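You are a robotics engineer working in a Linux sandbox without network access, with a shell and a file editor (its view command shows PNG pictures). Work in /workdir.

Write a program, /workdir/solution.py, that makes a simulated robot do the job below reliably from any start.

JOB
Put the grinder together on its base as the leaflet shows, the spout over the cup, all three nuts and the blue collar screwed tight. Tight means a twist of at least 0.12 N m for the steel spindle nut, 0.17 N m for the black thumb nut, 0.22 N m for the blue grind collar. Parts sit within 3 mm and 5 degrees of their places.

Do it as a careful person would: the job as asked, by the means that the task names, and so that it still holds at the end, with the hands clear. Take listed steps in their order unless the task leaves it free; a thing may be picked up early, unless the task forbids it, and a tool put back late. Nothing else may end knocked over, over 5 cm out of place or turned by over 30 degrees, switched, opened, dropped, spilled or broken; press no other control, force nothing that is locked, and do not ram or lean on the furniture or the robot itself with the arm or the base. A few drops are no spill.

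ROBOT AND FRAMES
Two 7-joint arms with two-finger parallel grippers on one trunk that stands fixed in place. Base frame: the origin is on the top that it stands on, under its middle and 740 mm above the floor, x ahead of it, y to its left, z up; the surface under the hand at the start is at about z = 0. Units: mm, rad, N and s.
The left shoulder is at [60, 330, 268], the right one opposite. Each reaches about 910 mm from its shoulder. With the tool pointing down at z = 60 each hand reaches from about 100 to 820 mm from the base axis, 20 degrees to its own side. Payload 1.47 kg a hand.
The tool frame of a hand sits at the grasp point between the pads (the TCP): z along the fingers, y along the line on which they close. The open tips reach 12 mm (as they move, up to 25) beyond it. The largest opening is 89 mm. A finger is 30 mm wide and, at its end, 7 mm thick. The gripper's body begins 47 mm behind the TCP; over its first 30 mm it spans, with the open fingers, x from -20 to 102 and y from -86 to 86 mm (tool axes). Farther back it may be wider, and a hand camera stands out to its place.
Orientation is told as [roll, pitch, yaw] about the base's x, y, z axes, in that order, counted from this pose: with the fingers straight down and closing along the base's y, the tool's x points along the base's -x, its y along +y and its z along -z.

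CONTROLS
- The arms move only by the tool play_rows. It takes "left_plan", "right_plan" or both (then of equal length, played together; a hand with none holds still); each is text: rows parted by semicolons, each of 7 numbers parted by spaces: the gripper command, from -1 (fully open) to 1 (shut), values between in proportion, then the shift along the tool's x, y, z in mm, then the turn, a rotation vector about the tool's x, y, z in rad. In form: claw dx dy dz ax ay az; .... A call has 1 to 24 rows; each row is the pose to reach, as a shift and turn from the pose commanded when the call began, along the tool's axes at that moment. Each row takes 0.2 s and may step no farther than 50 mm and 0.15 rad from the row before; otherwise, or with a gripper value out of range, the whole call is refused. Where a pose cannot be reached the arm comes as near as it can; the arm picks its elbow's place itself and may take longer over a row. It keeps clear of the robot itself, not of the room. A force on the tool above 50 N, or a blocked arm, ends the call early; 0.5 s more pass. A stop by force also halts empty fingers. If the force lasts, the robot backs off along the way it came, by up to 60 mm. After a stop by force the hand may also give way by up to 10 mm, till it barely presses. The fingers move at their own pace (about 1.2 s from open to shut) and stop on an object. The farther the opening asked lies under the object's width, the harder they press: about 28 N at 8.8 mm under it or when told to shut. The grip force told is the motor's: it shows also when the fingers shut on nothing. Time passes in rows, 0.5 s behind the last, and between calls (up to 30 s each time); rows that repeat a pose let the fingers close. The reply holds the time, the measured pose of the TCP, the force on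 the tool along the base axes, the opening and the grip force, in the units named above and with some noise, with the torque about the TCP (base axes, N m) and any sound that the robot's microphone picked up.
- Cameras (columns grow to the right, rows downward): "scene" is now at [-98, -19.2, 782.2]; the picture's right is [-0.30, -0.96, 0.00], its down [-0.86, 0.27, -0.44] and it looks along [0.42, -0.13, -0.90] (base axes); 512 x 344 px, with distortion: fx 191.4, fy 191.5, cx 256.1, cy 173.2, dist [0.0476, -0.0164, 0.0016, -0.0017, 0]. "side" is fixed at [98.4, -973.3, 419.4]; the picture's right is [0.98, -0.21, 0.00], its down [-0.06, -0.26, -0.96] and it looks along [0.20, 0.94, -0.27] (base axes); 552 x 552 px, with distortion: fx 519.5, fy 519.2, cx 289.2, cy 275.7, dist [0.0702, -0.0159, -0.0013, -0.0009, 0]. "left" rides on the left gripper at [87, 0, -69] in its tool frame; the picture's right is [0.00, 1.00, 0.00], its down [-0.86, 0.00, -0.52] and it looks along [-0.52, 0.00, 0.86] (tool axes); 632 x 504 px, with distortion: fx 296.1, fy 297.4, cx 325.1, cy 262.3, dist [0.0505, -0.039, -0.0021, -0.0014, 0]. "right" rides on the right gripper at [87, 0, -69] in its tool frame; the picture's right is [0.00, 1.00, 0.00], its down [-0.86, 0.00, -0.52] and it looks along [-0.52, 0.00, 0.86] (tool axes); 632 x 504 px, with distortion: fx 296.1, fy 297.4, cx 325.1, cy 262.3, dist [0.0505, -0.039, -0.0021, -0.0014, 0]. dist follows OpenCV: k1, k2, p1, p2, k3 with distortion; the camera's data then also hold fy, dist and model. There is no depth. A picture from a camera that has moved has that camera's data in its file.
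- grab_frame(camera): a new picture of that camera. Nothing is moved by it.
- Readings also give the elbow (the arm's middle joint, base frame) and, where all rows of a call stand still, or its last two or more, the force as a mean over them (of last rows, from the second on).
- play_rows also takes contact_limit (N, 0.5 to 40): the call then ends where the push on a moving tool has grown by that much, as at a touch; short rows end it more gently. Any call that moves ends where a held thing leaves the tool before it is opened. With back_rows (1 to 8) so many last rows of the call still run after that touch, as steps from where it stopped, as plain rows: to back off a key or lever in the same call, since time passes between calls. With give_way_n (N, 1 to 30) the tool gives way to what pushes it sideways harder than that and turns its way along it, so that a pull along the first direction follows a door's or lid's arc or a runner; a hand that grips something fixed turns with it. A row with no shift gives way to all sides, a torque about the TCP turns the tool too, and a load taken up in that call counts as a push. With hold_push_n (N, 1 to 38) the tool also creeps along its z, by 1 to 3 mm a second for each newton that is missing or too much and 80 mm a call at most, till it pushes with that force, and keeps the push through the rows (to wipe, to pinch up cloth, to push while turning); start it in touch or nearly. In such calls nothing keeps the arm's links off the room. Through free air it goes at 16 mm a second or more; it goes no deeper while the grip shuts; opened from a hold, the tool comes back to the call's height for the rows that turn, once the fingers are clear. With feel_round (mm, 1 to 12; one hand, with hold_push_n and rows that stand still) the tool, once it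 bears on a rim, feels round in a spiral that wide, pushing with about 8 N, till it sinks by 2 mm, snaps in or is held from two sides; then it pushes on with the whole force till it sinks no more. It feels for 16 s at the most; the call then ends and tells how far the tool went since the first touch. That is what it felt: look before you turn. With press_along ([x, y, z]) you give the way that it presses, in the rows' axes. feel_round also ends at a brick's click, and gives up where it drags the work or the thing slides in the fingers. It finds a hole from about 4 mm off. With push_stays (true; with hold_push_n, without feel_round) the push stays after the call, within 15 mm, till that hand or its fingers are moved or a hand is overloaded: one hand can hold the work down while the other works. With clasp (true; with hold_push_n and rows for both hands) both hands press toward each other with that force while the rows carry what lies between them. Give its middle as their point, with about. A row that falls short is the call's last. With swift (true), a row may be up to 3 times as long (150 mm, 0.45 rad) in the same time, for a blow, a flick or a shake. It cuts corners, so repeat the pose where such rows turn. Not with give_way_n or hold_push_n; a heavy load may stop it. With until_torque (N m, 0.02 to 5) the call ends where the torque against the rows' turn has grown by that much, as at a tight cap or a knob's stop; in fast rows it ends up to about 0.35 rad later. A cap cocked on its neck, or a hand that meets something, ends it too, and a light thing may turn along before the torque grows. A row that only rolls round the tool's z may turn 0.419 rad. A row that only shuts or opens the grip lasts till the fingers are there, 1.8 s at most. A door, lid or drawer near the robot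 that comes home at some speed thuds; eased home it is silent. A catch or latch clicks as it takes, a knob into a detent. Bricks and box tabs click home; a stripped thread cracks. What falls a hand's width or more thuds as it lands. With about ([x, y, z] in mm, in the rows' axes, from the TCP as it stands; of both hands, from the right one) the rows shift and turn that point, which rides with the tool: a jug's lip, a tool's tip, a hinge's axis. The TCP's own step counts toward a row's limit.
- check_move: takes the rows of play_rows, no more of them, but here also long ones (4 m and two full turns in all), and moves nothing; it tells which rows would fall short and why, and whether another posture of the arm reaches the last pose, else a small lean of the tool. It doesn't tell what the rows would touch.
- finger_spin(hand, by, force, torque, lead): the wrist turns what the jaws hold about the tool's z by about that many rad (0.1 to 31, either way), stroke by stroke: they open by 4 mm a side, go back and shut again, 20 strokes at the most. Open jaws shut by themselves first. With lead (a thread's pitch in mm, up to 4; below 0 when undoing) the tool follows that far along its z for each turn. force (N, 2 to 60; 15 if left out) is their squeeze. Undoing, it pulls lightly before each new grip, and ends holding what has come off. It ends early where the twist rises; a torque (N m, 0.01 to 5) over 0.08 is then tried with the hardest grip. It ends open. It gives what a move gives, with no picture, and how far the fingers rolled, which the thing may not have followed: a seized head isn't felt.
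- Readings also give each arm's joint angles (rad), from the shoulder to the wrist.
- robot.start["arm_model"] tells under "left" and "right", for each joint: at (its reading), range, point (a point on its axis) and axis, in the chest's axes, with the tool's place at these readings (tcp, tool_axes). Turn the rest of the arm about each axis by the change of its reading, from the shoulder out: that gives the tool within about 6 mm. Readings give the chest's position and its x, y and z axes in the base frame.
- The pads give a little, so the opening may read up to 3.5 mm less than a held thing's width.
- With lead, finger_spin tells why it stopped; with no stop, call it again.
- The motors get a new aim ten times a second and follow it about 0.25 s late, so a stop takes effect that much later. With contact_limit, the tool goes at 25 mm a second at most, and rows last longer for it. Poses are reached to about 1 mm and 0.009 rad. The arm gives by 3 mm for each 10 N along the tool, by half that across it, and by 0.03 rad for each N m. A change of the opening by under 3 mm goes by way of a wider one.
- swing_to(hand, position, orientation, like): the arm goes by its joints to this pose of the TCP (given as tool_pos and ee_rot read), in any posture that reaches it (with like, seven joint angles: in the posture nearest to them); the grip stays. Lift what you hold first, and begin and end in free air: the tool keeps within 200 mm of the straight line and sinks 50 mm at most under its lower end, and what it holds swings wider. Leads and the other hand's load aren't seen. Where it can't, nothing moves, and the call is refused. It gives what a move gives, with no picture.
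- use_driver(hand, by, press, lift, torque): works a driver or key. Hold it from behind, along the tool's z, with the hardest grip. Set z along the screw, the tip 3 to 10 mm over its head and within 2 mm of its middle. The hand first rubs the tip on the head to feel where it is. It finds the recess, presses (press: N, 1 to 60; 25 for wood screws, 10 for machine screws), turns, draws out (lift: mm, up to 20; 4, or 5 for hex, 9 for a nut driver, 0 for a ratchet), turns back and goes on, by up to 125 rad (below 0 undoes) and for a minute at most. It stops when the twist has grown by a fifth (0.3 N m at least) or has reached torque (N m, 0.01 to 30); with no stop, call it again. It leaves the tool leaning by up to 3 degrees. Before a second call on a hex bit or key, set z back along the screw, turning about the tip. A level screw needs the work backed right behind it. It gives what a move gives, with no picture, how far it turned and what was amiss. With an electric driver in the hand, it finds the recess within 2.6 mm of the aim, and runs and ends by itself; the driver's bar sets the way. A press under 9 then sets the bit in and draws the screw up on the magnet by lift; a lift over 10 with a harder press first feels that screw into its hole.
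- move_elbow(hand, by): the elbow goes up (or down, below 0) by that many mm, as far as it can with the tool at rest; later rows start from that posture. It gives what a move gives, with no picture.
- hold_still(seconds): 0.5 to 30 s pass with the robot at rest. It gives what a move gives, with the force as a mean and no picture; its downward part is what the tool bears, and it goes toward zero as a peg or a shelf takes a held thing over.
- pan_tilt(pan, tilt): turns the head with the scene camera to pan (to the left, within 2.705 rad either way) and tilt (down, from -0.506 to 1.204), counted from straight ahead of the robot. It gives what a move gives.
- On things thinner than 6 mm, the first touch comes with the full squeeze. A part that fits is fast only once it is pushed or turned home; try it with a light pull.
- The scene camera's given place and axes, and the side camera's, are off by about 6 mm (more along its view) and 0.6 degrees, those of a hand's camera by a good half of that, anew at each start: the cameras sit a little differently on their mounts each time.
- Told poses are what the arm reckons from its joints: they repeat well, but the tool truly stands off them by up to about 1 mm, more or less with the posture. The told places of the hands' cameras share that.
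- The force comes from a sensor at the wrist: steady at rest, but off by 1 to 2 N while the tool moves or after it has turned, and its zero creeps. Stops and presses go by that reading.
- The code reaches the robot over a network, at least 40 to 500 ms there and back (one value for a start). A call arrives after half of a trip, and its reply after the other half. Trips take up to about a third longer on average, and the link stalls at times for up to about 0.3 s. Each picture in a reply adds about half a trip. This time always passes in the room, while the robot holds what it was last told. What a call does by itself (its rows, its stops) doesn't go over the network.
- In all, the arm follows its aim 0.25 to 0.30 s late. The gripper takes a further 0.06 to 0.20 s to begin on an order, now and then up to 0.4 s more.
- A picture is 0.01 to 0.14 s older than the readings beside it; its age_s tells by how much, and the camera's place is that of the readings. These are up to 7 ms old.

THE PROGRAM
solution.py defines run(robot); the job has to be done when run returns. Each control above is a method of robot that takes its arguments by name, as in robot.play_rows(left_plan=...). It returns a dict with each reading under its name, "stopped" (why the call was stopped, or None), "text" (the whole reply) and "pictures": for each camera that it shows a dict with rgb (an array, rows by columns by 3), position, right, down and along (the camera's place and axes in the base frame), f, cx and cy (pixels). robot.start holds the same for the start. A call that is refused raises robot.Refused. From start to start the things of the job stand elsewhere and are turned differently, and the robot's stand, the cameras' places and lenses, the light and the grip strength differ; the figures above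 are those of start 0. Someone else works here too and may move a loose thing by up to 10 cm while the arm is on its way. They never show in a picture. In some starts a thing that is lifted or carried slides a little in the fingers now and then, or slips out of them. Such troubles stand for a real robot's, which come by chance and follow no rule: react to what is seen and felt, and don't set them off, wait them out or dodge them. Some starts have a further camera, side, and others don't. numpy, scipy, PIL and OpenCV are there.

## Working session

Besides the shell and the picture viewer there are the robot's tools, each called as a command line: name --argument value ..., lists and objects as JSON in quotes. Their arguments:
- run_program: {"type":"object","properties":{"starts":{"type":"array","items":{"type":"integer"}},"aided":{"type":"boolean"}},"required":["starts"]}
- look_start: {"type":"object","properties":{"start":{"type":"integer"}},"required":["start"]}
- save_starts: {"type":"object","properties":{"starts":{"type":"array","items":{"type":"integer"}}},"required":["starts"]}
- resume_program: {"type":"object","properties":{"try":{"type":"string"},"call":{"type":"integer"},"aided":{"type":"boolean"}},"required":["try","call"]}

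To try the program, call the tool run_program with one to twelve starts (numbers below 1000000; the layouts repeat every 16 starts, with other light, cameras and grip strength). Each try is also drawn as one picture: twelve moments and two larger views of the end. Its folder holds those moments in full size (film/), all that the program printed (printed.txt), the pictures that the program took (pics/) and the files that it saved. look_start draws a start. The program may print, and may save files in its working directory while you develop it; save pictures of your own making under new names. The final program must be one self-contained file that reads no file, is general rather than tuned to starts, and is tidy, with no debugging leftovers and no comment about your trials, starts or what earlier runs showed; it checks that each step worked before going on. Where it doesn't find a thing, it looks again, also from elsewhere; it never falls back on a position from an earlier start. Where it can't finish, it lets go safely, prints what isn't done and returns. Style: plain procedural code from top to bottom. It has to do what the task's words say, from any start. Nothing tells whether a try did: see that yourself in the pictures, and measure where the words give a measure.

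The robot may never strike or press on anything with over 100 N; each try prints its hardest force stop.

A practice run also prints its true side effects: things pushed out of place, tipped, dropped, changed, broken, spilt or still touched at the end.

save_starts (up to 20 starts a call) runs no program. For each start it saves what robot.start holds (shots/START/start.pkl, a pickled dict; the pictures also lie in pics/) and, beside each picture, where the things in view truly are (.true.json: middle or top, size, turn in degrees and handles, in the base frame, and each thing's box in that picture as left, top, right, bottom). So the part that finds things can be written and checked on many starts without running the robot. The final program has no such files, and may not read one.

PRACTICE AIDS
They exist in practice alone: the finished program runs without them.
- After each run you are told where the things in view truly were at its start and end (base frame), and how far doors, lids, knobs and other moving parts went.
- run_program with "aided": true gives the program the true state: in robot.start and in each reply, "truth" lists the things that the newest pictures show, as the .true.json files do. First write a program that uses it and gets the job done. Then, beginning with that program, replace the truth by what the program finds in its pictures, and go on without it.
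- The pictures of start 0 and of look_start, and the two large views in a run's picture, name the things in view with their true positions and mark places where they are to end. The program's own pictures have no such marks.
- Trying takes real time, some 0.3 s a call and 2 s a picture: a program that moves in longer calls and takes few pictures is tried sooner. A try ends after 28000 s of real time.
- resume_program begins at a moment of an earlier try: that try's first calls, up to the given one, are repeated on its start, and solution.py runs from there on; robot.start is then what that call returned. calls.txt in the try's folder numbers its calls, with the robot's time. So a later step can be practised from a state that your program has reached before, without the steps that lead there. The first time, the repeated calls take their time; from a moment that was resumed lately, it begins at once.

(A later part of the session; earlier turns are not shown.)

run_program --starts '[32,33,34,36,37,38,39,41,43,44,45,62]'

```text
start 32: the program ran to its end; ended at 1239 s after 508 calls; force stops 0; side effects: none; picture: runs/022_start32/film.png
truly, at the start (base frame, mm): copper grounds cup middle [239.0, 116.0, 29.0], turned 176.0 degrees; brass bush middle [524.0, -392.0, 4.0], turned -79.0 degrees; white sweeper wheel middle [323.0, -269.0, 5.0], turned -26.0 degrees; cone burr middle [190.0, -183.0, 9.0], turned 165.0 degrees; green feed worm middle [316.0, -359.0, 6.0], turned -177.0 degrees; burr housing middle [413.0, 71.0, 28.0], turned 13.0 degrees; grey ring burr middle [302.0, 196.0, 19.0], turned 14.0 degrees; red throat seal middle [141.0, -52.0, 8.0], turned 122.0 degrees; clear bean hopper middle [226.0, -349.0, 34.0], turned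 78.0 degrees; yellow finger guard middle [163.0, 180.0, 13.0], turned -107.0 degrees; black hopper lid middle [32.0, -178.0, 13.0], turned 30.0 degrees; steel spindle nut middle [383.0, -266.0, 7.0], turned 75.0 degrees; black thumb nut middle [271.0, 277.0, 8.0], turned -4.0 degrees; black thumb nut middle [126.0, -168.0, 8.0], turned 91.0 degrees; blue grind collar middle [471.0, -83.0, 16.0], turned 82.0 degrees; grinder base middle [315.0, -100.0, 72.0], turned -90.0 degrees
truly, at the end (base frame, mm): copper grounds cup middle [266.0, -99.0, 38.0], turned 23.0 degrees; brass bush middle [350.0, -101.0, 88.0], turned 9.0 degrees; white sweeper wheel middle [350.0, -100.0, 97.0], turned 17.0 degrees; cone burr middle [350.0, -100.0, 111.0], turned -175.0 degrees; green feed worm middle [350.0, -100.0, 126.0], turned -170.0 degrees; burr housing middle [328.0, -100.0, 106.0], turned -90.0 degrees; grey ring burr middle [350.0, -100.0, 123.0], turned 31.0 degrees; red throat seal middle [349.0, -100.0, 160.0], turned 82.0 degrees; clear bean hopper middle [350.0, -100.0, 190.0], turned -40.0 degrees; yellow finger guard middle [350.0, -100.0, 202.0], turned -98.0 degrees; black hopper lid middle [350.0, -100.0, 229.0], turned 10.0 degrees; steel spindle nut middle [350.0, -100.0, 139.0], turned 67.0 degrees; black thumb nut middle [350.0, -166.0, 93.0], turned -21.0 degrees; black thumb nut middle [350.0, -34.0, 93.0], turned 69.0 degrees; blue grind collar middle [349.0, -100.0, 144.0], turned 43.0 degrees
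the spindle nut bears a twist of 0.15 N m
the thumb nut bears a twist of 0.28 N m
the thumb nut bears a twist of 0.23 N m
the collar bears a twist of 0.35 N m
the grinder is put together

start 33: the program ran to its end; ended at 850 s after 445 calls; force stops 0; side effects: none; picture: runs/022_start33/film.png
truly, at the start (base frame, mm): copper grounds cup middle [285.0, 77.0, 29.0], turned 59.0 degrees; brass bush middle [373.0, -267.0, 4.0], turned 113.0 degrees; white sweeper wheel middle [192.0, -248.0, 5.0], turned 43.0 degrees; cone burr middle [477.0, -137.0, 9.0], turned 49.0 degrees; green feed worm middle [197.0, -354.0, 6.0], turned -36.0 degrees; burr housing middle [445.0, 132.0, 28.0], turned -72.0 degrees; grey ring burr middle [284.0, -259.0, 19.0], turned -4.0 degrees; red throat seal middle [142.0, -27.0, 8.0], turned -51.0 degrees; clear bean hopper middle [450.0, -307.0, 34.0], turned -88.0 degrees; yellow finger guard middle [321.0, 185.0, 13.0], turned 95.0 degrees; black hopper lid middle [334.0, -465.0, 13.0], turned -43.0 degrees; steel spindle nut middle [110.0, -223.0, 7.0], turned -130.0 degrees; black thumb nut middle [395.0, 345.0, 8.0], turned 116.0 degrees; black thumb nut middle [315.0, 275.0, 8.0], turned -144.0 degrees; blue grind collar middle [150.0, -132.0, 16.0], turned -18.0 degrees; grinder base middle [315.0, -100.0, 72.0], turned -90.0 degrees
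truly, at the end (base frame, mm): copper grounds cup middle [267.0, -100.0, 38.0], turned -95.0 degrees; brass bush middle [350.0, -100.0, 88.0], turned 90.0 degrees; white sweeper wheel middle [199.0, -245.0, 5.0], turned 37.0 degrees; cone burr middle [477.0, -137.0, 9.0], turned 49.0 degrees; green feed worm middle [197.0, -354.0, 6.0], turned -36.0 degrees; burr housing middle [340.0, 296.0, 28.0], turned 168.0 degrees; grey ring burr middle [284.0, -259.0, 19.0], turned -4.0 degrees; red throat seal middle [142.0, -27.0, 8.0], turned -51.0 degrees; clear bean hopper middle [450.0, -307.0, 34.0], turned -88.0 degrees; yellow finger guard middle [321.0, 185.0, 13.0], turned 95.0 degrees; black hopper lid middle [334.0, -465.0, 13.0], turned -43.0 degrees; steel spindle nut middle [112.0, -222.0, 7.0], turned -130.0 degrees; black thumb nut middle [395.0, 345.0, 8.0], turned 116.0 degrees; black thumb nut middle [322.0, 275.0, 8.0], turned -141.0 degrees; blue grind collar middle [150.0, -132.0, 16.0], turned -18.0 degrees
stopped: row 1 steps farther than a row can; nothing moved; not done: sweeper, cone, worm, spindle nut, housing, thumb nut, thumb nut, ring, collar, seal, hopper, guard, lid
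the hands could not be withdrawn: row 1 steps farther than a row can; nothing moved

start 34: the program ran to its end; ended at 1279 s after 476 calls; force stops 0; side effects: none; picture: runs/022_start34/film.png
truly, at the start (base frame, mm): copper grounds cup middle [470.0, 535.0, 29.0], turned 163.0 degrees; brass bush middle [114.0, 140.0, 4.0], turned 144.0 degrees; white sweeper wheel middle [21.0, 135.0, 5.0], turned 99.0 degrees; cone burr middle [332.0, -84.0, 9.0], turned 59.0 degrees; green feed worm middle [375.0, 29.0, 6.0], turned 157.0 degrees; burr housing middle [729.0, 158.0, 28.0], turned -41.0 degrees; grey ring burr middle [359.0, 455.0, 19.0], turned 80.0 degrees; red throat seal middle [289.0, 345.0, 8.0], turned 114.0 degrees; clear bean hopper middle [175.0, -95.0, 34.0], turned -163.0 degrees; yellow finger guard middle [567.0, 502.0, 13.0], turned -87.0 degrees; black hopper lid middle [143.0, 204.0, 13.0], turned 128.0 degrees; steel spindle nut middle [289.0, -21.0, 7.0], turned -3.0 degrees; black thumb nut middle [546.0, 375.0, 8.0], turned 130.0 degrees; black thumb nut middle [473.0, 386.0, 8.0], turned -122.0 degrees; blue grind collar middle [499.0, 92.0, 16.0], turned -58.0 degrees; grinder base middle [364.0, 202.0, 72.0], turned -135.0 degrees
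truly, at the end (base frame, mm): copper grounds cup middle [330.0, 236.0, 38.0], turned -55.0 degrees; cone burr middle [389.0, 177.0, 111.0], turned 5.0 degrees; green feed worm middle [389.0, 177.0, 126.0], turned 151.0 degrees; burr housing middle [374.0, 193.0, 106.0], turned -135.0 degrees; grey ring burr middle [389.0, 178.0, 123.0], turned 47.0 degrees; red throat seal middle [389.0, 178.0, 160.0], turned 87.0 degrees; clear bean hopper middle [389.0, 177.0, 190.0], turned 124.0 degrees; yellow finger guard middle [390.0, 177.0, 202.0], turned -116.0 degrees; black hopper lid middle [388.0, 178.0, 229.0], turned 128.0 degrees; steel spindle nut middle [389.0, 177.0, 139.0], turned -56.0 degrees; black thumb nut middle [342.0, 130.0, 93.0], turned 80.0 degrees; black thumb nut middle [435.0, 224.0, 93.0], turned -177.0 degrees; blue grind collar middle [389.0, 178.0, 144.0], turned -107.0 degrees; leaflet middle [546.0, -95.0, 133.0], turned -131.0 degrees; grinder base middle [364.0, 202.0, 72.0], turned -135.0 degrees
the spindle nut bears a twist of 0.20 N m
the thumb nut bears a twist of 0.23 N m
the thumb nut bears a twist of 0.22 N m
the collar bears a twist of 0.28 N m
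the grinder is put together

start 36: the program ran to its end; ended at 1192 s after 417 calls; force stops 0; side effects: none; picture: runs/022_start36/film.png
truly, at the start (base frame, mm): copper grounds cup middle [112.0, -20.0, 29.0], turned -94.0 degrees; brass bush middle [127.0, -200.0, 4.0], turned -108.0 degrees; white sweeper wheel middle [366.0, -487.0, 5.0], turned 32.0 degrees; cone burr middle [192.0, -304.0, 9.0], turned 60.0 degrees; green feed worm middle [652.0, -193.0, 6.0], turned -132.0 degrees; burr housing middle [305.0, 51.0, 28.0], turned -38.0 degrees; grey ring burr middle [410.0, -43.0, 19.0], turned -91.0 degrees; red throat seal middle [74.0, 116.0, 8.0], turned 155.0 degrees; clear bean hopper middle [498.0, -115.0, 34.0], turned 43.0 degrees; yellow finger guard middle [209.0, -115.0, 13.0], turned -65.0 degrees; black hopper lid middle [461.0, -428.0, 13.0], turned 177.0 degrees; steel spindle nut middle [412.0, -322.0, 7.0], turned 21.0 degrees; black thumb nut middle [142.0, 49.0, 8.0], turned 53.0 degrees; black thumb nut middle [183.0, -192.0, 8.0], turned 106.0 degrees; blue grind collar middle [268.0, -379.0, 16.0], turned 165.0 degrees; grinder base middle [364.0, -201.0, 72.0], turned -45.0 degrees
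truly, at the end (base frame, mm): copper grounds cup middle [330.0, -235.0, 38.0], turned 79.0 degrees; brass bush middle [389.0, -177.0, 88.0], turned -105.0 degrees; white sweeper wheel middle [388.0, -176.0, 97.0], turned 69.0 degrees; cone burr middle [388.0, -176.0, 111.0], turned 70.0 degrees; green feed worm middle [388.0, -176.0, 126.0], turned -98.0 degrees; burr housing middle [375.0, -192.0, 106.0], turned -45.0 degrees; grey ring burr middle [389.0, -176.0, 123.0], turned -86.0 degrees; red throat seal middle [389.0, -176.0, 160.0], turned -143.0 degrees; clear bean hopper middle [389.0, -176.0, 190.0], turned 50.0 degrees; yellow finger guard middle [390.0, -176.0, 202.0], turned -76.0 degrees; black hopper lid middle [389.0, -176.0, 229.0], turned -160.0 degrees; steel spindle nut middle [389.0, -177.0, 139.0], turned 111.0 degrees; black thumb nut middle [435.0, -224.0, 93.0], turned 94.0 degrees; black thumb nut middle [342.0, -130.0, 93.0], turned 87.0 degrees; blue grind collar middle [390.0, -177.0, 144.0], turned 174.0 degrees; grinder base middle [364.0, -201.0, 72.0], turned -45.0 degrees
the spindle nut bears a twist of 0.15 N m
the thumb nut bears a twist of 0.30 N m
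the thumb nut bears a twist of 0.26 N m
the collar bears a twist of 0.62 N m
the grinder is put together

start 37: the program ran to its end; ended at 1238 s after 491 calls; force stops 0; side effects: none; picture: runs/022_start37/film.png
truly, at the start (base frame, mm): copper grounds cup middle [464.0, 36.0, 29.0], turned 105.0 degrees; brass bush middle [341.0, -429.0, 4.0], turned -45.0 degrees; white sweeper wheel middle [177.0, -308.0, 5.0], turned 169.0 degrees; cone burr middle [300.0, -373.0, 9.0], turned -68.0 degrees; green feed worm middle [120.0, -135.0, 6.0], turned 172.0 degrees; burr housing middle [504.0, 217.0, 28.0], turned 142.0 degrees; grey ring burr middle [146.0, -45.0, 19.0], turned 155.0 degrees; red throat seal middle [246.0, 57.0, 8.0], turned -180.0 degrees; clear bean hopper middle [481.0, -74.0, 34.0], turned -60.0 degrees; yellow finger guard middle [115.0, 179.0, 13.0], turned -43.0 degrees; black hopper lid middle [397.0, -531.0, 13.0], turned 57.0 degrees; steel spindle nut middle [465.0, -267.0, 7.0], turned 108.0 degrees; black thumb nut middle [230.0, 336.0, 8.0], turned -145.0 degrees; black thumb nut middle [259.0, 277.0, 8.0], turned 6.0 degrees; blue grind collar middle [392.0, -291.0, 16.0], turned -95.0 degrees; grinder base middle [315.0, -100.0, 72.0], turned -90.0 degrees
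truly, at the end (base frame, mm): copper grounds cup middle [266.0, -101.0, 38.0], turned -62.0 degrees; brass bush middle [350.0, -100.0, 88.0], turned -39.0 degrees; white sweeper wheel middle [350.0, -100.0, 97.0], turned 147.0 degrees; cone burr middle [350.0, -100.0, 111.0], turned -57.0 degrees; green feed worm middle [350.0, -101.0, 126.0], turned -74.0 degrees; burr housing middle [329.0, -101.0, 106.0], turned -90.0 degrees; grey ring burr middle [351.0, -100.0, 123.0], turned 115.0 degrees; red throat seal middle [351.0, -101.0, 160.0], turned -158.0 degrees; clear bean hopper middle [351.0, -101.0, 190.0], turned -79.0 degrees; yellow finger guard middle [351.0, -101.0, 202.0], turned 27.0 degrees; black hopper lid middle [351.0, -100.0, 229.0], turned 76.0 degrees; steel spindle nut middle [350.0, -100.0, 139.0], turned 99.0 degrees; black thumb nut middle [350.0, -166.0, 93.0], turned -174.0 degrees; black thumb nut middle [350.0, -34.0, 93.0], turned -14.0 degrees; blue grind collar middle [351.0, -101.0, 144.0], turned -108.0 degrees
the spindle nut bears a twist of 0.24 N m
the thumb nut bears a twist of 0.22 N m
the thumb nut bears a twist of 0.34 N m
the collar bears a twist of 0.28 N m
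the grinder is put together

start 38: the program ran to its end; ended at 1256 s after 469 calls; force stops 0; side effects: none; picture: runs/022_start38/film.png
truly, at the start (base frame, mm): copper grounds cup middle [177.0, -45.0, 29.0], turned -162.0 degrees; brass bush middle [218.0, -325.0, 4.0], turned 172.0 degrees; white sweeper wheel middle [206.0, -408.0, 5.0], turned 67.0 degrees; cone burr middle [331.0, -323.0, 9.0], turned 143.0 degrees; green feed worm middle [157.0, -292.0, 6.0], turned 124.0 degrees; burr housing middle [439.0, 168.0, 28.0], turned 116.0 degrees; grey ring burr middle [183.0, 284.0, 19.0], turned -97.0 degrees; red throat seal middle [169.0, 156.0, 8.0], turned -131.0 degrees; clear bean hopper middle [309.0, -420.0, 34.0], turned -140.0 degrees; yellow finger guard middle [286.0, 147.0, 13.0], turned 113.0 degrees; black hopper lid middle [474.0, -127.0, 13.0], turned 113.0 degrees; steel spindle nut middle [538.0, -424.0, 7.0], turned 80.0 degrees; black thumb nut middle [206.0, 28.0, 8.0], turned 152.0 degrees; black thumb nut middle [473.0, 18.0, 8.0], turned 75.0 degrees; blue grind collar middle [464.0, -277.0, 16.0], turned 164.0 degrees; grinder base middle [315.0, -100.0, 72.0], turned -90.0 degrees
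truly, at the end (base frame, mm): copper grounds cup middle [266.0, -101.0, 38.0], turned -15.0 degrees; brass bush middle [350.0, -99.0, 88.0], turned 169.0 degrees; white sweeper wheel middle [350.0, -100.0, 97.0], turned 98.0 degrees; cone burr middle [350.0, -100.0, 111.0], turned 119.0 degrees; green feed worm middle [350.0, -100.0, 126.0], turned 46.0 degrees; burr housing middle [330.0, -100.0, 106.0], turned -90.0 degrees; grey ring burr middle [351.0, -101.0, 123.0], turned -87.0 degrees; red throat seal middle [350.0, -100.0, 160.0], turned -62.0 degrees; clear bean hopper middle [349.0, -100.0, 190.0], turned -132.0 degrees; yellow finger guard middle [349.0, -101.0, 202.0], turned 129.0 degrees; black hopper lid middle [349.0, -100.0, 229.0], turned 87.0 degrees; steel spindle nut middle [350.0, -100.0, 139.0], turned 146.0 degrees; black thumb nut middle [350.0, -166.0, 93.0], turned -166.0 degrees; black thumb nut middle [350.0, -34.0, 93.0], turned 86.0 degrees; blue grind collar middle [351.0, -100.0, 144.0], turned 144.0 degrees
the spindle nut bears a twist of 0.15 N m
the thumb nut bears a twist of 0.30 N m
the thumb nut bears a twist of 0.21 N m
the collar bears a twist of 0.53 N m
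the grinder is put together

start 39: the program ran to its end; ended at 1228 s after 444 calls; force stops 0; side effects: none; picture: runs/022_start39/film.png
truly, at the start (base frame, mm): copper grounds cup middle [241.0, -303.0, 29.0], turned -82.0 degrees; brass bush middle [229.0, 19.0, 4.0], turned -6.0 degrees; white sweeper wheel middle [533.0, -450.0, 5.0], turned 124.0 degrees; cone burr middle [360.0, -269.0, 9.0], turned 178.0 degrees; green feed worm middle [297.0, 60.0, 6.0], turned -69.0 degrees; burr housing middle [450.0, 105.0, 28.0], turned 84.0 degrees; grey ring burr middle [235.0, 146.0, 19.0], turned 179.0 degrees; red throat seal middle [467.0, -79.0, 8.0], turned 157.0 degrees; clear bean hopper middle [337.0, -400.0, 34.0], turned 3.0 degrees; yellow finger guard middle [337.0, 172.0, 13.0], turned -34.0 degrees; black hopper lid middle [160.0, -435.0, 13.0], turned 169.0 degrees; steel spindle nut middle [534.0, -267.0, 7.0], turned -169.0 degrees; black thumb nut middle [208.0, 237.0, 8.0], turned -111.0 degrees; black thumb nut middle [127.0, -94.0, 8.0], turned -168.0 degrees; blue grind collar middle [436.0, -263.0, 16.0], turned -5.0 degrees; grinder base middle [315.0, -100.0, 72.0], turned -90.0 degrees
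truly, at the end (base frame, mm): copper grounds cup middle [267.0, -100.0, 38.0], turned 66.0 degrees; brass bush middle [350.0, -100.0, 88.0], turned -14.0 degrees; white sweeper wheel middle [350.0, -100.0, 97.0], turned -60.0 degrees; cone burr middle [350.0, -100.0, 111.0], turned 178.0 degrees; green feed worm middle [350.0, -100.0, 126.0], turned -54.0 degrees; burr housing middle [329.0, -101.0, 106.0], turned -90.0 degrees; grey ring burr middle [350.0, -101.0, 123.0], turned -157.0 degrees; red throat seal middle [351.0, -101.0, 160.0], turned 137.0 degrees; clear bean hopper middle [350.0, -101.0, 190.0], turned 7.0 degrees; yellow finger guard middle [349.0, -101.0, 202.0], turned -15.0 degrees; black hopper lid middle [350.0, -100.0, 229.0], turned 169.0 degrees; steel spindle nut middle [350.0, -100.0, 139.0], turned 12.0 degrees; black thumb nut middle [350.0, -166.0, 93.0], turned -125.0 degrees; black thumb nut middle [350.0, -34.0, 93.0], turned 124.0 degrees; blue grind collar middle [350.0, -101.0, 144.0], turned -16.0 degrees
the spindle nut bears a twist of 0.30 N m
the thumb nut bears a twist of 0.28 N m
the thumb nut bears a twist of 0.22 N m
the collar bears a twist of 0.47 N m
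the grinder is put together

start 41: the program ran to its end; ended at 1229 s after 504 calls; force stops 0; side effects: none; picture: runs/022_start41/film.png
truly, at the start (base frame, mm): copper grounds cup middle [221.0, 344.0, 29.0], turned 93.0 degrees; brass bush middle [280.0, -28.0, 4.0], turned -148.0 degrees; white sweeper wheel middle [378.0, -70.0, 5.0], turned 29.0 degrees; cone burr middle [170.0, -173.0, 9.0], turned -11.0 degrees; green feed worm middle [448.0, -137.0, 6.0], turned 84.0 degrees; burr housing middle [418.0, 390.0, 28.0], turned -94.0 degrees; grey ring burr middle [481.0, 174.0, 19.0], turned 50.0 degrees; red throat seal middle [209.0, 505.0, 8.0], turned -88.0 degrees; clear bean hopper middle [272.0, -114.0, 34.0], turned 116.0 degrees; yellow finger guard middle [380.0, 540.0, 13.0], turned 40.0 degrees; black hopper lid middle [453.0, -211.0, 13.0], turned 3.0 degrees; steel spindle nut middle [248.0, 27.0, 7.0], turned -21.0 degrees; black thumb nut middle [304.0, 359.0, 8.0], turned -53.0 degrees; black thumb nut middle [267.0, 283.0, 8.0], turned -92.0 degrees; blue grind collar middle [485.0, 49.0, 16.0], turned 92.0 degrees; leaflet middle [645.0, 102.0, 133.0], turned -92.0 degrees
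truly, at the end (base frame, mm): copper grounds cup middle [265.0, 152.0, 38.0], turned 159.0 degrees; brass bush middle [349.0, 150.0, 88.0], turned 101.0 degrees; cone burr middle [349.0, 150.0, 111.0], turned -41.0 degrees; green feed worm middle [349.0, 149.0, 126.0], turned 24.0 degrees; burr housing middle [329.0, 149.0, 106.0], turned -91.0 degrees; grey ring burr middle [349.0, 149.0, 123.0], turned 59.0 degrees; red throat seal middle [349.0, 149.0, 160.0], turned -116.0 degrees; clear bean hopper middle [350.0, 149.0, 190.0], turned 116.0 degrees; yellow finger guard middle [350.0, 149.0, 202.0], turned 17.0 degrees; black hopper lid middle [350.0, 150.0, 229.0], turned -3.0 degrees; steel spindle nut middle [349.0, 150.0, 139.0], turned -55.0 degrees; black thumb nut middle [348.0, 84.0, 93.0], turned -75.0 degrees; black thumb nut middle [350.0, 216.0, 93.0], turned -113.0 degrees; blue grind collar middle [350.0, 149.0, 144.0], turned 114.0 degrees
the spindle nut bears a twist of 0.26 N m
the thumb nut bears a twist of 0.21 N m
the thumb nut bears a twist of 0.25 N m
the collar bears a twist of 0.46 N m
the grinder is put together

start 43: the program ran to its end; ended at 1280 s after 461 calls; force stops 0; side effects: none; picture: runs/022_start43/film.png
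truly, at the start (base frame, mm): copper grounds cup middle [426.0, 198.0, 29.0], turned 69.0 degrees; brass bush middle [192.0, -190.0, 4.0], turned -101.0 degrees; white sweeper wheel middle [254.0, -455.0, 5.0], turned 10.0 degrees; cone burr middle [130.0, -132.0, 9.0], turned 147.0 degrees; green feed worm middle [308.0, -391.0, 6.0], turned -65.0 degrees; burr housing middle [419.0, -11.0, 28.0], turned -93.0 degrees; grey ring burr middle [489.0, -228.0, 19.0], turned -171.0 degrees; red throat seal middle [287.0, 115.0, 8.0], turned 102.0 degrees; clear bean hopper middle [166.0, -470.0, 34.0], turned -180.0 degrees; yellow finger guard middle [169.0, 12.0, 13.0], turned -119.0 degrees; black hopper lid middle [339.0, -569.0, 13.0], turned -128.0 degrees; steel spindle nut middle [247.0, -372.0, 7.0], turned -123.0 degrees; black thumb nut middle [157.0, 117.0, 8.0], turned -66.0 degrees; black thumb nut middle [526.0, -38.0, 8.0], turned -61.0 degrees; blue grind collar middle [475.0, -324.0, 16.0], turned -99.0 degrees; grinder base middle [315.0, -200.0, 72.0], turned -90.0 degrees
truly, at the end (base frame, mm): copper grounds cup middle [266.0, -200.0, 38.0], turned -102.0 degrees; brass bush middle [350.0, -200.0, 88.0], turned -113.0 degrees; white sweeper wheel middle [350.0, -200.0, 97.0], turned 31.0 degrees; cone burr middle [350.0, -200.0, 111.0], turned 90.0 degrees; green feed worm middle [350.0, -200.0, 126.0], turned -64.0 degrees; burr housing middle [328.0, -201.0, 106.0], turned -90.0 degrees; grey ring burr middle [349.0, -200.0, 123.0], turned 152.0 degrees; red throat seal middle [350.0, -201.0, 160.0], turned 123.0 degrees; clear bean hopper middle [350.0, -201.0, 190.0], turned 176.0 degrees; yellow finger guard middle [350.0, -202.0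, 202.0], turned -82.0 degrees; black hopper lid middle [350.0, -201.0, 229.0], turned -111.0 degrees; steel spindle nut middle [350.0, -200.0, 139.0], turned -121.0 degrees; black thumb nut middle [350.0, -266.0, 93.0], turned -58.0 degrees; black thumb nut middle [350.0, -134.0, 93.0], turned 93.0 degrees; blue grind collar middle [350.0, -200.0, 144.0], turned -110.0 degrees; grinder base middle [315.0, -200.0, 72.0], turned -90.0 degrees
the spindle nut bears a twist of 0.17 N m
the thumb nut bears a twist of 0.26 N m
the thumb nut bears a twist of 0.27 N m
the collar bears a twist of 0.45 N m
the grinder is put together

start 44: the program ran to its end; ended at 1176 s after 501 calls; force stops 0; side effects: none; picture: runs/022_start44/film.png
truly, at the start (base frame, mm): copper grounds cup middle [257.0, 210.0, 29.0], turned -171.0 degrees; brass bush middle [406.0, -75.0, 4.0], turned 134.0 degrees; white sweeper wheel middle [130.0, 35.0, 5.0], turned -173.0 degrees; cone burr middle [449.0, -15.0, 9.0], turned -178.0 degrees; green feed worm middle [224.0, -194.0, 6.0], turned -159.0 degrees; burr housing middle [383.0, 210.0, 28.0], turned 72.0 degrees; grey ring burr middle [402.0, -191.0, 19.0], turned -36.0 degrees; red throat seal middle [251.0, 331.0, 8.0], turned 118.0 degrees; clear bean hopper middle [337.0, -330.0, 34.0], turned 38.0 degrees; yellow finger guard middle [25.0, 221.0, 13.0], turned -102.0 degrees; black hopper lid middle [184.0, -449.0, 13.0], turned 51.0 degrees; steel spindle nut middle [185.0, -324.0, 7.0], turned -64.0 degrees; black thumb nut middle [408.0, 54.0, 8.0], turned 11.0 degrees; black thumb nut middle [273.0, 135.0, 8.0], turned -78.0 degrees; blue grind collar middle [296.0, -223.0, 16.0], turned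 93.0 degrees; grinder base middle [265.0, -50.0, 72.0], turned -90.0 degrees
truly, at the end (base frame, mm): copper grounds cup middle [217.0, -50.0, 38.0], turned 33.0 degrees; brass bush middle [300.0, -50.0, 88.0], turned 120.0 degrees; white sweeper wheel middle [300.0, -50.0, 97.0], turned -166.0 degrees; cone burr middle [300.0, -50.0, 111.0], turned 132.0 degrees; green feed worm middle [300.0, -50.0, 126.0], turned -165.0 degrees; burr housing middle [280.0, -49.0, 106.0], turned -90.0 degrees; grey ring burr middle [414.0, -389.0, 27.0], turned -59.0 degrees; red throat seal middle [251.0, 331.0, 8.0], turned 118.0 degrees; clear bean hopper middle [337.0, -330.0, 34.0], turned 38.0 degrees; yellow finger guard middle [25.0, 221.0, 13.0], turned -102.0 degrees; black hopper lid middle [184.0, -449.0, 13.0], turned 51.0 degrees; steel spindle nut middle [300.0, -50.0, 139.0], turned -73.0 degrees; black thumb nut middle [300.0, 16.0, 93.0], turned -8.0 degrees; black thumb nut middle [300.0, -116.0, 93.0], turned -78.0 degrees; blue grind collar middle [296.0, -223.0, 16.0], turned 93.0 degrees; grinder base middle [265.0, -50.0, 72.0], turned -90.0 degrees
the spindle nut bears a twist of 0.20 N m
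the thumb nut bears a twist of 0.25 N m
the thumb nut bears a twist of 0.21 N m
stopped: the right arm cannot be moved out of the way; not done: ring, collar, seal, hopper, guard, lid
the hands could not be withdrawn: the right arm cannot be moved out of the way

start 45: the program ran to its end; ended at 1287 s after 464 calls; force stops 0; side effects: none; picture: runs/022_start45/film.png
truly, at the start (base frame, mm): copper grounds cup middle [171.0, -14.0, 29.0], turned -135.0 degrees; brass bush middle [245.0, 18.0, 4.0], turned 140.0 degrees; white sweeper wheel middle [475.0, -134.0, 5.0], turned -7.0 degrees; cone burr middle [309.0, -452.0, 9.0], turned 145.0 degrees; green feed worm middle [464.0, -293.0, 6.0], turned 40.0 degrees; burr housing middle [565.0, 124.0, 28.0], turned -58.0 degrees; grey ring burr middle [71.0, 176.0, 19.0], turned -48.0 degrees; red throat seal middle [116.0, -104.0, 8.0], turned 150.0 degrees; clear bean hopper middle [145.0, -437.0, 34.0], turned 2.0 degrees; yellow finger guard middle [280.0, 289.0, 13.0], turned 18.0 degrees; black hopper lid middle [384.0, -260.0, 13.0], turned -131.0 degrees; steel spindle nut middle [489.0, -392.0, 7.0], turned 150.0 degrees; black thumb nut middle [235.0, 190.0, 8.0], turned -117.0 degrees; black thumb nut middle [376.0, 93.0, 8.0], turned 161.0 degrees; blue grind collar middle [451.0, -500.0, 16.0], turned -99.0 degrees; grinder base middle [315.0, -100.0, 72.0], turned -90.0 degrees
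truly, at the end (base frame, mm): copper grounds cup middle [266.0, -100.0, 38.0], turned 9.0 degrees; brass bush middle [350.0, -100.0, 88.0], turned 130.0 degrees; white sweeper wheel middle [350.0, -100.0, 97.0], turned -44.0 degrees; cone burr middle [350.0, -100.0, 111.0], turned 144.0 degrees; green feed worm middle [350.0, -100.0, 126.0], turned 35.0 degrees; burr housing middle [329.0, -100.0, 106.0], turned -90.0 degrees; grey ring burr middle [351.0, -101.0, 123.0], turned 27.0 degrees; red throat seal middle [351.0, -101.0, 160.0], turned 108.0 degrees; clear bean hopper middle [350.0, -100.0, 190.0], turned -47.0 degrees; yellow finger guard middle [350.0, -100.0, 202.0], turned 29.0 degrees; black hopper lid middle [350.0, -100.0, 229.0], turned -132.0 degrees; steel spindle nut middle [350.0, -100.0, 139.0], turned -155.0 degrees; black thumb nut middle [350.0, -166.0, 93.0], turned -127.0 degrees; black thumb nut middle [350.0, -34.0, 93.0], turned 151.0 degrees; blue grind collar middle [351.0, -100.0, 144.0], turned -101.0 degrees
the spindle nut bears a twist of 0.17 N m
the thumb nut bears a twist of 0.22 N m
the thumb nut bears a twist of 0.21 N m
the collar bears a twist of 0.50 N m
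the grinder is put together

start 62: the program ran to its end; ended at 1597 s after 604 calls; force stops 0; side effects: none; picture: runs/022_start62/film.png
truly, at the start (base frame, mm): copper grounds cup middle [188.0, 84.0, 29.0], turned 144.0 degrees; brass bush middle [55.0, -403.0, 4.0], turned 151.0 degrees; white sweeper wheel middle [435.0, -332.0, 5.0], turned 81.0 degrees; cone burr middle [465.0, -241.0, 9.0], turned 31.0 degrees; green feed worm middle [117.0, -244.0, 6.0], turned -91.0 degrees; burr housing middle [458.0, -2.0, 28.0], turned 91.0 degrees; grey ring burr middle [315.0, 2.0, 19.0], turned -44.0 degrees; red throat seal middle [326.0, 101.0, 8.0], turned -162.0 degrees; clear bean hopper middle [228.0, -588.0, 34.0], turned 16.0 degrees; yellow finger guard middle [453.0, 148.0, 13.0], turned -171.0 degrees; black hopper lid middle [451.0, -550.0, 13.0], turned 38.0 degrees; steel spindle nut middle [134.0, -159.0, 7.0], turned 79.0 degrees; black thumb nut middle [467.0, -141.0, 8.0], turned -74.0 degrees; black thumb nut middle [189.0, -98.0, 8.0], turned -23.0 degrees; blue grind collar middle [282.0, -391.0, 16.0], turned 151.0 degrees; grinder base middle [315.0, -200.0, 72.0], turned -90.0 degrees
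truly, at the end (base frame, mm): copper grounds cup middle [267.0, -200.0, 38.0], turned -8.0 degrees; brass bush middle [350.0, -200.0, 88.0], turned -121.0 degrees; white sweeper wheel middle [350.0, -200.0, 97.0], turned 80.0 degrees; cone burr middle [350.0, -200.0, 111.0], turned 29.0 degrees; green feed worm middle [350.0, -200.0, 126.0], turned -127.0 degrees; burr housing middle [330.0, -201.0, 106.0], turned -90.0 degrees; grey ring burr middle [350.0, -201.0, 123.0], turned -16.0 degrees; red throat seal middle [351.0, -201.0, 160.0], turned -144.0 degrees; clear bean hopper middle [351.0, -200.0, 190.0], turned 55.0 degrees; yellow finger guard middle [350.0, -200.0, 202.0], turned -129.0 degrees; black hopper lid middle [351.0, -201.0, 229.0], turned 56.0 degrees; steel spindle nut middle [350.0, -200.0, 139.0], turned -107.0 degrees; black thumb nut middle [350.0, -134.0, 93.0], turned -112.0 degrees; black thumb nut middle [350.0, -266.0, 93.0], turned -75.0 degrees; blue grind collar middle [351.0, -201.0, 144.0], turned 145.0 degrees; grinder base middle [315.0, -200.0, 72.0], turned -90.0 degrees
the spindle nut bears a twist of 0.23 N m
the thumb nut bears a twist of 0.22 N m
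the thumb nut bears a twist of 0.32 N m
the collar bears a twist of 0.42 N m
the grinder is put together
```

```bash
cd /workdir; cp solution.py sol_022.py; cp -r src src_022; sed -n '/STEP sweeper/,$p' runs/022_start33/notes.txt | cut -c1-220 | head -120
```

```text
[153] STEP sweeper
[155]   close [(0.67, 'sweeper', [-0.8, -0.1], 0, 0), (0.58, 'spindle nut', [0.8, 1.3], 0, 0), (0.49, 'cone', [3.2, 2.3], 0, 0), (0.43, 'spindle nut', [-10.9, 17.2], 0, 0)]
[155]   grip sweeper right r 156 roll 0.2 tilt -0.3 room 14
[160]   low [11.01  0.04 25.28] dz -0.2 shift [ 0.57 -0.03 -0.18] 0.56
[162]   gap 22.0
[167]   travel miss right [ 251.44 -211.78  218.73    0.55    0.  ] [-1.84 -1.22 -6.63 -0.    0.01] [ 0.6  -0.94 -0.04  2.8  -0.03  1.27  0.04]
[169]   straighten [ 0.6  -0.94 -0.04  2.8  -0.03  1.27  0.04] [ 0.55 -0.87  0.01  2.77  0.    1.24  0.  ]
[170]   close [(0.64, 'sweeper', [1.4, 1.0], 0, 0), (0.56, 'spindle nut', [2.9, 2.7], 0, 0), (0.52, 'cone', [5.4, 3.7], 0, 0), (0.42, 'spindle nut', [17.7, -11.3], 0, 0)]
[170]   grip sweeper right r 158 roll 2.2 tilt 0.3 room 36
[178]   low [-10.33  -0.57  25.92] dz 0.2 shift [-0.14 -0.42 -0.04] 0.66
[179]   shut 39.6 [-10.28  -0.    28.54] shift [-0.15  0.91 -0.04] 0.0 0.62
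[182]   stop play_rows stopped in row 3 (right hand): the held thing left the tool; the commanded pose is now the measured one
[182]   set down [ 329.88 -338.64   30.43    1.96    0.3 ] [-131.18   90.54   19.97    0.78   -0.01] 0.0
[184]   LOST sweeper between [ 194.02 -247.11] [ 200.17 -248.69]
[187]   straighten [ 0.95 -0.83 -0.96  3.1  -0.59  0.96 -2.05] [ 0.56 -0.82 -0.03  2.89 -0.02  1.07 -2.19]
[201]   straighten [ 0.02 -1.02  0.43  2.77  0.37  1.35 -0.39] [ 0.54 -0.87  0.01  2.77  0.01  1.24 -0.01]
[202]   close [(0.65, 'sweeper', [-0.0, 0.7], 0, 0), (0.6, 'spindle nut', [1.5, 1.6], 0, 0), (0.57, 'sweeper', [-0.0, 0.7], 0, 0), (0.45, 'cone', [3.9, 3.2], 0, 0)]
[209]   straighten [ 0.17 -0.9   0.41  2.94  0.36  1.09  1.31] [ 0.53 -0.81  0.03  2.91  0.03  1.04  1.57]
[219]   straighten [ 1.19 -1.02 -0.65  2.92 -0.58  1.19 -1.11] [ 0.57 -0.81 -0.01  2.91 -0.01  1.04 -1.59]
[220]   examined 0.57 [ 195.63 -244.99    5.27] lean 0 lowest 0.3
[220]   check [ 195.55 -246.04   32.36   -1.64    0.3 ] right hand would fall short: row 14 (row 14: joint 2, 7 at its end (1 is at the shoulder); short by 1.0 mm and 0.087 rad; another posture of the arm reaches the las
[220]   grip sweeper right r 160 roll 2.2 tilt 0.3 room 39
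[228]   low [-9.6  -0.03 25.5 ] dz -0.4 shift [ 0.17 -0.52  0.06] 0.65
[229]   gap 29.2
[235]   straighten [ 0.69 -0.56 -0.5   3.14 -0.1   0.74 -2.4 ] [ 0.58 -0.82 -0.02  2.89 -0.01  1.07 -2.19]
[242]   straighten [ 0.05 -1.01  0.42  2.78  0.36  1.34 -0.37] [ 0.55 -0.87  0.01  2.77  0.01  1.24 -0.01]
[243]   close [(0.6, 'spindle nut', [6.0, 2.1], 0, 0), (0.51, 'cone', [8.4, 3.4], 0, 0), (0.41, 'spindle nut', [-6.0, 18.3], 0, 0), (0.4, 'spindle nut', [19.4, -13.1], 0, 0)]
[259]   close [(0.31, 'sweeper', [-120.6, -134.1], 23, 91)]
[278]   straighten [ 0.58 -0.96  0.48  2.37  0.39  1.66 -0.51] [ 1.38 -0.79  0.02  2.4   0.02  1.53 -0.02]
[284]   straighten [ 1.2  -0.29 -0.72  2.35 -0.23  1.03 -1.03] [ 0.48 -0.21 -0.05  2.35 -0.02  1.   -1.2 ]
[285]   close [(0.6, 'sweeper', [63.1, -29.0], 0, 0), (0.46, 'sweeper', [133.0, -137.0], 16, 53), (0.32, 'sweeper', [167.4, -97.9], 23, 80)]
[289]   close [(0.65, 'sweeper', [-8.0, -55.7], 23, 83), (0.31, 'sweeper', [52.2, -141.6], 18, 136), (0.17, 'hopper', [17.4, 2.0], 0, 0), (0.16, 'hopper', [18.8, 20.7], 0, 0)]
[297]   close [(0.4, 'sweeper', [29.4, 11.1], 23, 88), (0.31, 'sweeper', [38.8, 152.3], 18, 143), (0.19, 'sweeper', [43.4, 97.9], 0, 0), (0.17, 'sweeper', [38.7, -91.3], 0, 0)]
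[307]   straighten [ 0.34 -0.3  -0.52  2.11 -0.2   1.01  0.15] [-0.14 -0.03 -0.1   1.78  0.    1.39  0.  ]
[314]   close [(0.4, 'sweeper', [-3.5, -46.0], 23, 87), (0.28, 'sweeper', [67.0, -77.0], 23, 83), (0.28, 'sweeper', [5.6, -122.3], 0, 0), (0.19, 'sweeper', [66.4, -133.2], 0, 0)]
[322]   close [(0.39, 'sweeper', [29.8, 19.0], 23, 86), (0.29, 'sweeper', [39.9, 158.9], 18, 143), (0.26, 'spindle nut', [7.5, -15.8], 0, 0), (0.24, 'cone', [7.8, -14.4], 0, 0)]
[336]   close [(0.64, 'sweeper', [-0.4, -20.1], 23, 82), (0.4, 'sweeper', [9.1, 78.2], 23, 86), (0.18, 'sweeper', [66.1, -133.4], 0, 0), (0.17, 'hopper', [22.9, 18.1], 0, 0)]
[353]   examined 0.38 [ 550.34 -270.21   21.01] lean 92 lowest -1.9
[353]   grip sweeper right r 489 roll -0.3 tilt 0.0 room 45
[362]   stop play_rows stopped in row 2 (right hand): the force on the tool changed by as much as was asked; the commanded pose now lies on the row's line, as far along as t
[363]   stop play_rows stopped in row 2 (right hand): the force on the tool changed by as much as was asked; the commanded pose now lies on the row's line, as far along as t
[363]   low [-11.42   0.54  53.13] dz 40.1 shift [0.02 0.85 0.  ] 0.14
[371]   close [(0.4, 'sweeper', [49.7, -46.0], 23, 84), (0.28, 'sweeper', [28.5, 49.3], 23, 84)]
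[384]   close [(0.36, 'sweeper', [31.9, -4.2], 23, 90), (0.3, 'sweeper', [6.4, 107.8], 23, 86), (0.2, 'sweeper', [48.9, -102.0], 0, 0), (0.19, 'sweeper', [42.2, 89.2], 0, 0)]
[405]   close [(0.48, 'sweeper', [7.8, 10.0], 23, 82), (0.31, 'sweeper', [13.1, 148.1], 23, 87), (0.2, 'sweeper', [24.9, -6.0], 0, 0), (0.2, 'sweeper', [78.2, -61.9], 0, 0)]
[418]   straighten [ 0.43  0.25 -0.44  1.97  0.13  0.95  1.5 ] [ 0.08  0.17 -0.07  1.9   0.01  1.07  1.58]
[426]   examined 0.48 [ 575.97 -319.23   16.8 ] lean 82 lowest -6.7
[426]   grip sweeper right r 511 roll -0.1 tilt 0.0 room 65
[434]   stop play_rows stopped in row 2 (right hand): the force on the tool changed by as much as was asked; the commanded pose now lies on the row's line, as far along as t
[435]   stop play_rows stopped in row 2 (right hand): the force on the tool changed by as much as was asked; the commanded pose now lies on the row's line, as far along as t
[435]   low [-11.65   0.87  54.33] dz 41.0 shift [ 0.16 -0.27  0.  ] 0.11
[442]   close [(0.39, 'sweeper', [49.6, 7.1], 23, 90), (0.28, 'sweeper', [21.9, 129.9], 23, 85), (0.2, 'sweeper', [47.6, -80.2], 0, 0), (0.19, 'sweeper', [47.7, -27.0], 0, 0)]
[461]   straighten [-0.12 -0.31  0.51  2.12  0.19  1.   -0.14] [ 0.36 -0.03  0.09  1.78  0.01  1.39 -0.01]
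[470]   close [(0.28, 'sweeper', [-14.0, 32.5], 23, 93)]
[478]   close [(0.69, 'spindle nut', [2.6, 6.0], 0, 0), (0.64, 'cone', [4.0, 9.2], 0, 0), (0.45, 'sweeper', [2.0, 5.3], 0, 0), (0.44, 'sweeper', [-24.1, -32.9], 18, 125)]
[481]   close [(0.38, 'sweeper', [-137.1, -27.8], 16, 63), (0.36, 'sweeper', [-70.7, -29.0], 18, 130), (0.36, 'sweeper', [25.2, 34.5], 0, 0), (0.28, 'spindle nut', [8.0, 17.7], 0, 0)]
[489]   close [(0.32, 'sweeper', [-0.3, -14.7], 23, 96), (0.26, 'spindle nut', [-4.1, -19.6], 0, 0)]
[504]   straighten [ 0.01 -0.87 -0.44  2.37 -0.33  1.6   0.4 ] [-0.68 -0.76 -0.02  2.38 -0.01  1.51  0.01]
[509]   travel miss left [-91.17  75.76 120.89   0.01   0.  ] [110.27 -33.06  29.61   0.1    0.  ] [ 0.65 -0.96  0.99  2.7   0.81  1.23  1.15]
[512]   straighten [ 0.65 -0.96  0.99  2.7   0.81  1.23  1.15] [ 1.55 -0.54  0.17  2.77  0.11  0.91  1.73]
[512]   travel miss left [-91.17  75.76 120.89   0.01   0.  ] [110.27 -32.76  29.61   0.1   -0.  ] [ 1.54 -0.54  0.17  2.77  0.11  0.91  1.73]
[512]   close [(0.37, 'sweeper', [9.0, -15.3], 18, 136), (0.28, 'spindle nut', [-3.9, 12.6], 0, 0), (0.27, 'sweeper', [99.8, -71.8], 18, 137)]
[515]   travel miss left [-41.12  57.39 330.    -1.93   0.  ] [  60.22  -14.39 -179.5     2.04   -0.  ] [ 1.54 -0.54  0.17  2.77  0.11  0.91  1.73]
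[516]   straighten [ 1.54 -0.54  0.17  2.77  0.11  0.91  1.73] [ 1.54 -0.54  0.17  2.77  0.12  0.91  1.73]
[517]   travel miss left [-41.12  57.39 330.    -1.93   0.  ] [  60.22  -14.39 -179.6     2.04   -0.  ] [ 1.54 -0.54  0.17  2.77  0.11  0.91  1.73]
[521]   travel miss left [ 40.22  80.78 330.    -1.65   0.  ] [ -21.22  -37.38 -177.6     1.75   -0.  ] [ 1.55 -0.55  0.17  2.77  0.11  0.92  1.72]
[522]   swing refused left [ 19.   43.4 152.4   0.1  -0. ]
[522]   straighten [ 1.55 -0.55  0.17  2.77  0.11  0.92  1.72] [ 1.54 -0.55  0.17  2.77  0.11  0.92  1.72]
[523]   travel miss left [ 40.22  80.78 330.    -1.65   0.  ] [ -21.32  -37.48 -177.6     1.74    0.01] [ 1.55 -0.55  0.17  2.77  0.11  0.92  1.72]
[533]   close [(0.57, 'sweeper', [-62.4, 80.3], 23, 95), (0.38, 'sweeper', [-122.5, -54.5], 23, 76), (0.36, 'sweeper', [-91.0, 75.5], 0, 0)]
[543]   close [(0.45, 'sweeper', [343.9, -441.6], 79, 0), (0.31, 'sweeper', [131.6, 10.7], 16, 50)]
[558]   straighten [-1.04 -1.62 -0.54  2.25 -0.8   2.34  1.35] [-2.9  -0.79 -0.06  2.4  -0.04  1.53  0.05]
[568]   travel miss left [-12.69  99.04 119.23  -2.31   0.  ] [ 61.19 -10.44  10.37   6.56  -0.  ] [ 0.46 -1.48  1.07  2.83  1.07  1.62 -1.31]
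[571]   straighten [ 0.46 -1.48  1.07  2.83  1.07  1.62 -1.31] [ 1.58 -0.75  0.04  2.92  0.03  0.98 -0.44]
[572]   travel miss left [-12.69  99.04 119.23  -2.31   0.  ] [60.19 -9.64 25.07  6.55 -0.  ] [ 1.58 -0.76  0.04  2.92  0.04  0.98 -0.45]
[572]   close [(0.34, 'sweeper', [35.5, 0.9], 18, 135), (0.25, 'sweeper', [7.5, 78.8], 23, 94)]
[574]   travel miss left [-58.65  38.41 330.    -1.96   0.  ] [ 101.35   47.49 -176.6     6.2    -0.  ] [ 1.59 -0.76  0.05  2.89  0.04  1.01 -0.43]
[575]   swing refused left [ 42.7   85.9  153.4    4.24  -0.  ]
[575]   straighten [ 1.59 -0.76  0.05  2.89  0.04  1.01 -0.43] [ 1.59 -0.75  0.05  2.89  0.04  1.01 -0.43]
[576]   travel miss left [-58.65  38.41 330.    -1.96   0.  ] [ 100.15   46.69 -175.6     6.2    -0.  ] [ 1.59 -0.75  0.06  2.88  0.04  1.01 -0.43]
[586]   straighten [ 0.89 -0.14 -0.68  2.51 -0.13  0.75 -0.94] [ 0.32 -0.16 -0.1   2.48 -0.02  0.83 -1.02]
[587]   close [(0.45, 'sweeper', [4.6, -0.7], 23, 93), (0.4, 'cone', [-9.3, 8.6], 0, 0), (0.4, 'spindle nut', [-8.8, 8.5], 0, 0), (0.39, 'sweeper', [-133.4, 78.6], 0, 0)]
[597]   examined 0.34 [444.5  197.99  10.12] lean 146 lowest -1.0
[597]   grip sweeper left r 409 roll 1.9 tilt 0.0 room 7
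[604]   low [-9.1   0.69 13.1 ] dz 0.4 shift [ 0.48 -0.48  0.  ] 0.27
[605]   shut 26.0 [-9.    0.69 13.4 ] shift [ 0.26  0.17 -0.  ] -0.3 0.32
[613]   stop play_rows stopped in row 13 (left hand): the force on the tool changed by as much as was asked; the commanded pose now lies on the row's line, as far along as t
[615]   stop play_rows stopped in row 4 (left hand): the force on the tool changed by as much as was asked; the commanded pose now lies on the row's line, as far along as th
[615]   set down [399.95 258.83  28.61  -0.21   0.  ] [ 0.15 -0.13  1.69 -0.   -0.02] 26.0
[618]   close [(0.43, 'spindle nut', [9.2, -0.2], 0, 0), (0.4, 'cone', [8.3, 0.0], 0, 0), (0.37, 'sweeper', [4.6, 10.8], 23, 94), (0.3, 'sweeper', [-27.5, 90.9], 18, 133)]
[630]   straighten [ 0.49 -0.21  0.87  2.53  0.23  0.76  2.09] [ 1.27 -0.19  0.09  2.5   0.02  0.83  2.24]
[631]   close [(0.31, 'housing', [-17.0, -18.5], 0, 0), (0.29, 'sweeper', [-100.8, -19.2], 23, 87), (0.26, 'sweeper', [-166.5, 66.2], 16, 46), (0.25, 'sweeper', [-72.2, -1.6], 0, 0)]
[647]   straighten [ 0.4  -1.04 -0.6   2.34 -0.52  1.74  0.67] [-0.68 -0.75 -0.01  2.38 -0.01  1.52  0.02]
[651]   close [(0.52, 'sweeper', [132.0, -36.3], 0, 0), (0.44, 'sweeper', [132.0, -36.3], 0, 0)]
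[660]   straighten [ 0.07 -0.36  0.48  2.06  0.17  1.41 -0.16] [ 0.64 -0.31  0.01  2.06  0.01  1.39 -0.01]
[670]   travel miss right [-97.56 -73.32 120.26  -0.     0.  ] [123.96  25.72  65.04   0.22  -0.  ] [ 0.84 -0.84  0.75  2.68  0.57  1.22  0.96]
[673]   straighten [ 0.84 -0.84  0.75  2.68  0.57  1.22  0.96] [ 1.63 -0.62  0.05  2.72  0.04  1.04  1.44]
[674]   travel miss right [-97.56 -73.32 120.26  -0.     0.  ] [124.16  25.22  65.14   0.21  -0.  ] [ 1.63 -0.62  0.05  2.72  0.04  1.04  1.44]
[674]   close [(0.33, 'sweeper', [151.3, -151.8], 0, 0), (0.31, 'sweeper', [17.5, 14.3], 18, 136)]
[676]   travel miss right [-47.86 -54.97 330.     1.94   0.  ] [  74.46    6.97 -144.6    -1.73   -0.  ] [ 1.63 -0.62  0.05  2.72  0.04  1.04  1.44]
[677]   straighten [ 1.63 -0.62  0.05  2.72  0.04  1.04  1.44] [ 1.63 -0.62  0.06  2.71  0.04  1.05  1.45]
[678]   travel miss right [-47.86 -54.97 330.     1.94   0.  ] [  74.36    6.97 -143.8    -1.72   -0.  ] [ 1.63 -0.62  0.05  2.71  0.04  1.05  1.44]
[693]   straighten [ 2.1  -0.93 -1.21  2.62 -0.94  1.18 -1.59] [ 0.9  -0.41 -0.06  2.66 -0.03  0.88 -2.29]
[694]   close [(0.3, 'sweeper', [69.8, 56.4], 23, 89), (0.25, 'sweeper', [-29.9, -26.7], 18, 131)]
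[707]   close [(0.48, 'sweeper', [13.6, 39.9], 0, 0), (0.31, 'sweeper', [94.7, 150.3], 18, 136), (0.26, 'sweeper', [10.3, 145.3], 18, 138)]
[718]   travel miss right [-93.23 -67.73 120.23  -0.01   0.  ] [119.83  23.03  60.67   0.2    0.01] [ 0.63 -1.01  0.92  2.65  0.75  1.34  0.82]
[721]   straighten [ 0.63 -1.01  0.92  2.65  0.75  1.34  0.82] [ 1.63 -0.6   0.05  2.72  0.04  1.02  1.46]
[722]   travel miss right [-93.23 -67.73 120.23  -0.01   0.  ] [119.53  22.83  60.57   0.2   -0.  ] [ 1.63 -0.6   0.05  2.72  0.04  1.02  1.46]
[722]   close [(0.32, 'sweeper', [154.0, -67.2], 23, 90), (0.28, 'sweeper', [10.9, 11.9], 18, 134)]
[724]   travel miss right [-43.13 -49.25 330.     1.92   0.  ] [  69.43    4.35 -149.2    -1.73   -0.  ] [ 1.63 -0.6   0.05  2.72  0.04  1.02  1.46]
[726]   straighten [ 1.63 -0.6   0.05  2.72  0.04  1.02  1.46] [ 1.63 -0.6   0.06  2.72  0.04  1.02  1.47]
[727]   travel miss right [-43.13 -49.25 330.     1.92   0.  ] [  69.33    4.35 -149.3    -1.73    0.  ] [ 1.63 -0.6   0.06  2.72  0.04  1.02  1.47]
[732]   close [(0.51, 'sweeper', [11.2, 51.0], 0, 0), (0.44, 'sweeper', [9.2, 47.8], 0, 0), (0.36, 'sweeper', [88.7, 161.9], 18, 134)]
[739]   straighten [ 1.67 -0.9  -0.41  2.37 -0.32  1.62  0.41] [ 0.94 -0.79  0.02  2.4   0.01  1.54 -0.02]
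[740]   close [(0.68, 'spindle nut', [3.1, 4.1], 0, 0), (0.64, 'cone', [4.5, 7.3], 0, 0), (0.46, 'sweeper', [2.9, 3.2], 0, 0), (0.43, 'sweeper', [1.1, -0.7], 0, 0)]
[746]   close [(0.69, 'spindle nut', [2.0, 5.2], 0, 0), (0.61, 'cone', [3.8, 8.2], 0, 0), (0.46, 'sweeper', [2.0, 4.0], 0, 0), (0.46, 'sweeper', [0.2, 0.3], 0, 0)]
[753]   straighten [ 0.59 -1.    0.46  2.82  0.4   1.29  1.22] [ 1.08 -0.86  0.04  2.83  0.03  1.17  1.57]
[764]   straighten [ 1.87 -1.11 -0.62  2.81 -0.56  1.39 -1.05] [ 1.12 -0.85  0.    2.82  0.    1.18 -1.61]
[765]   examined 0.37 [ 111.63 -222.85    6.28] lean 0 lowest 1.3
[765]   check [ 113.99 -222.07   32.91    0.32   -0.45] right hand would fall short: row 13 (row 13: the arm would meet the robot's body; short by 14.0 mm and 0.0 rad; no clear posture reaches the last pose from here; it
```

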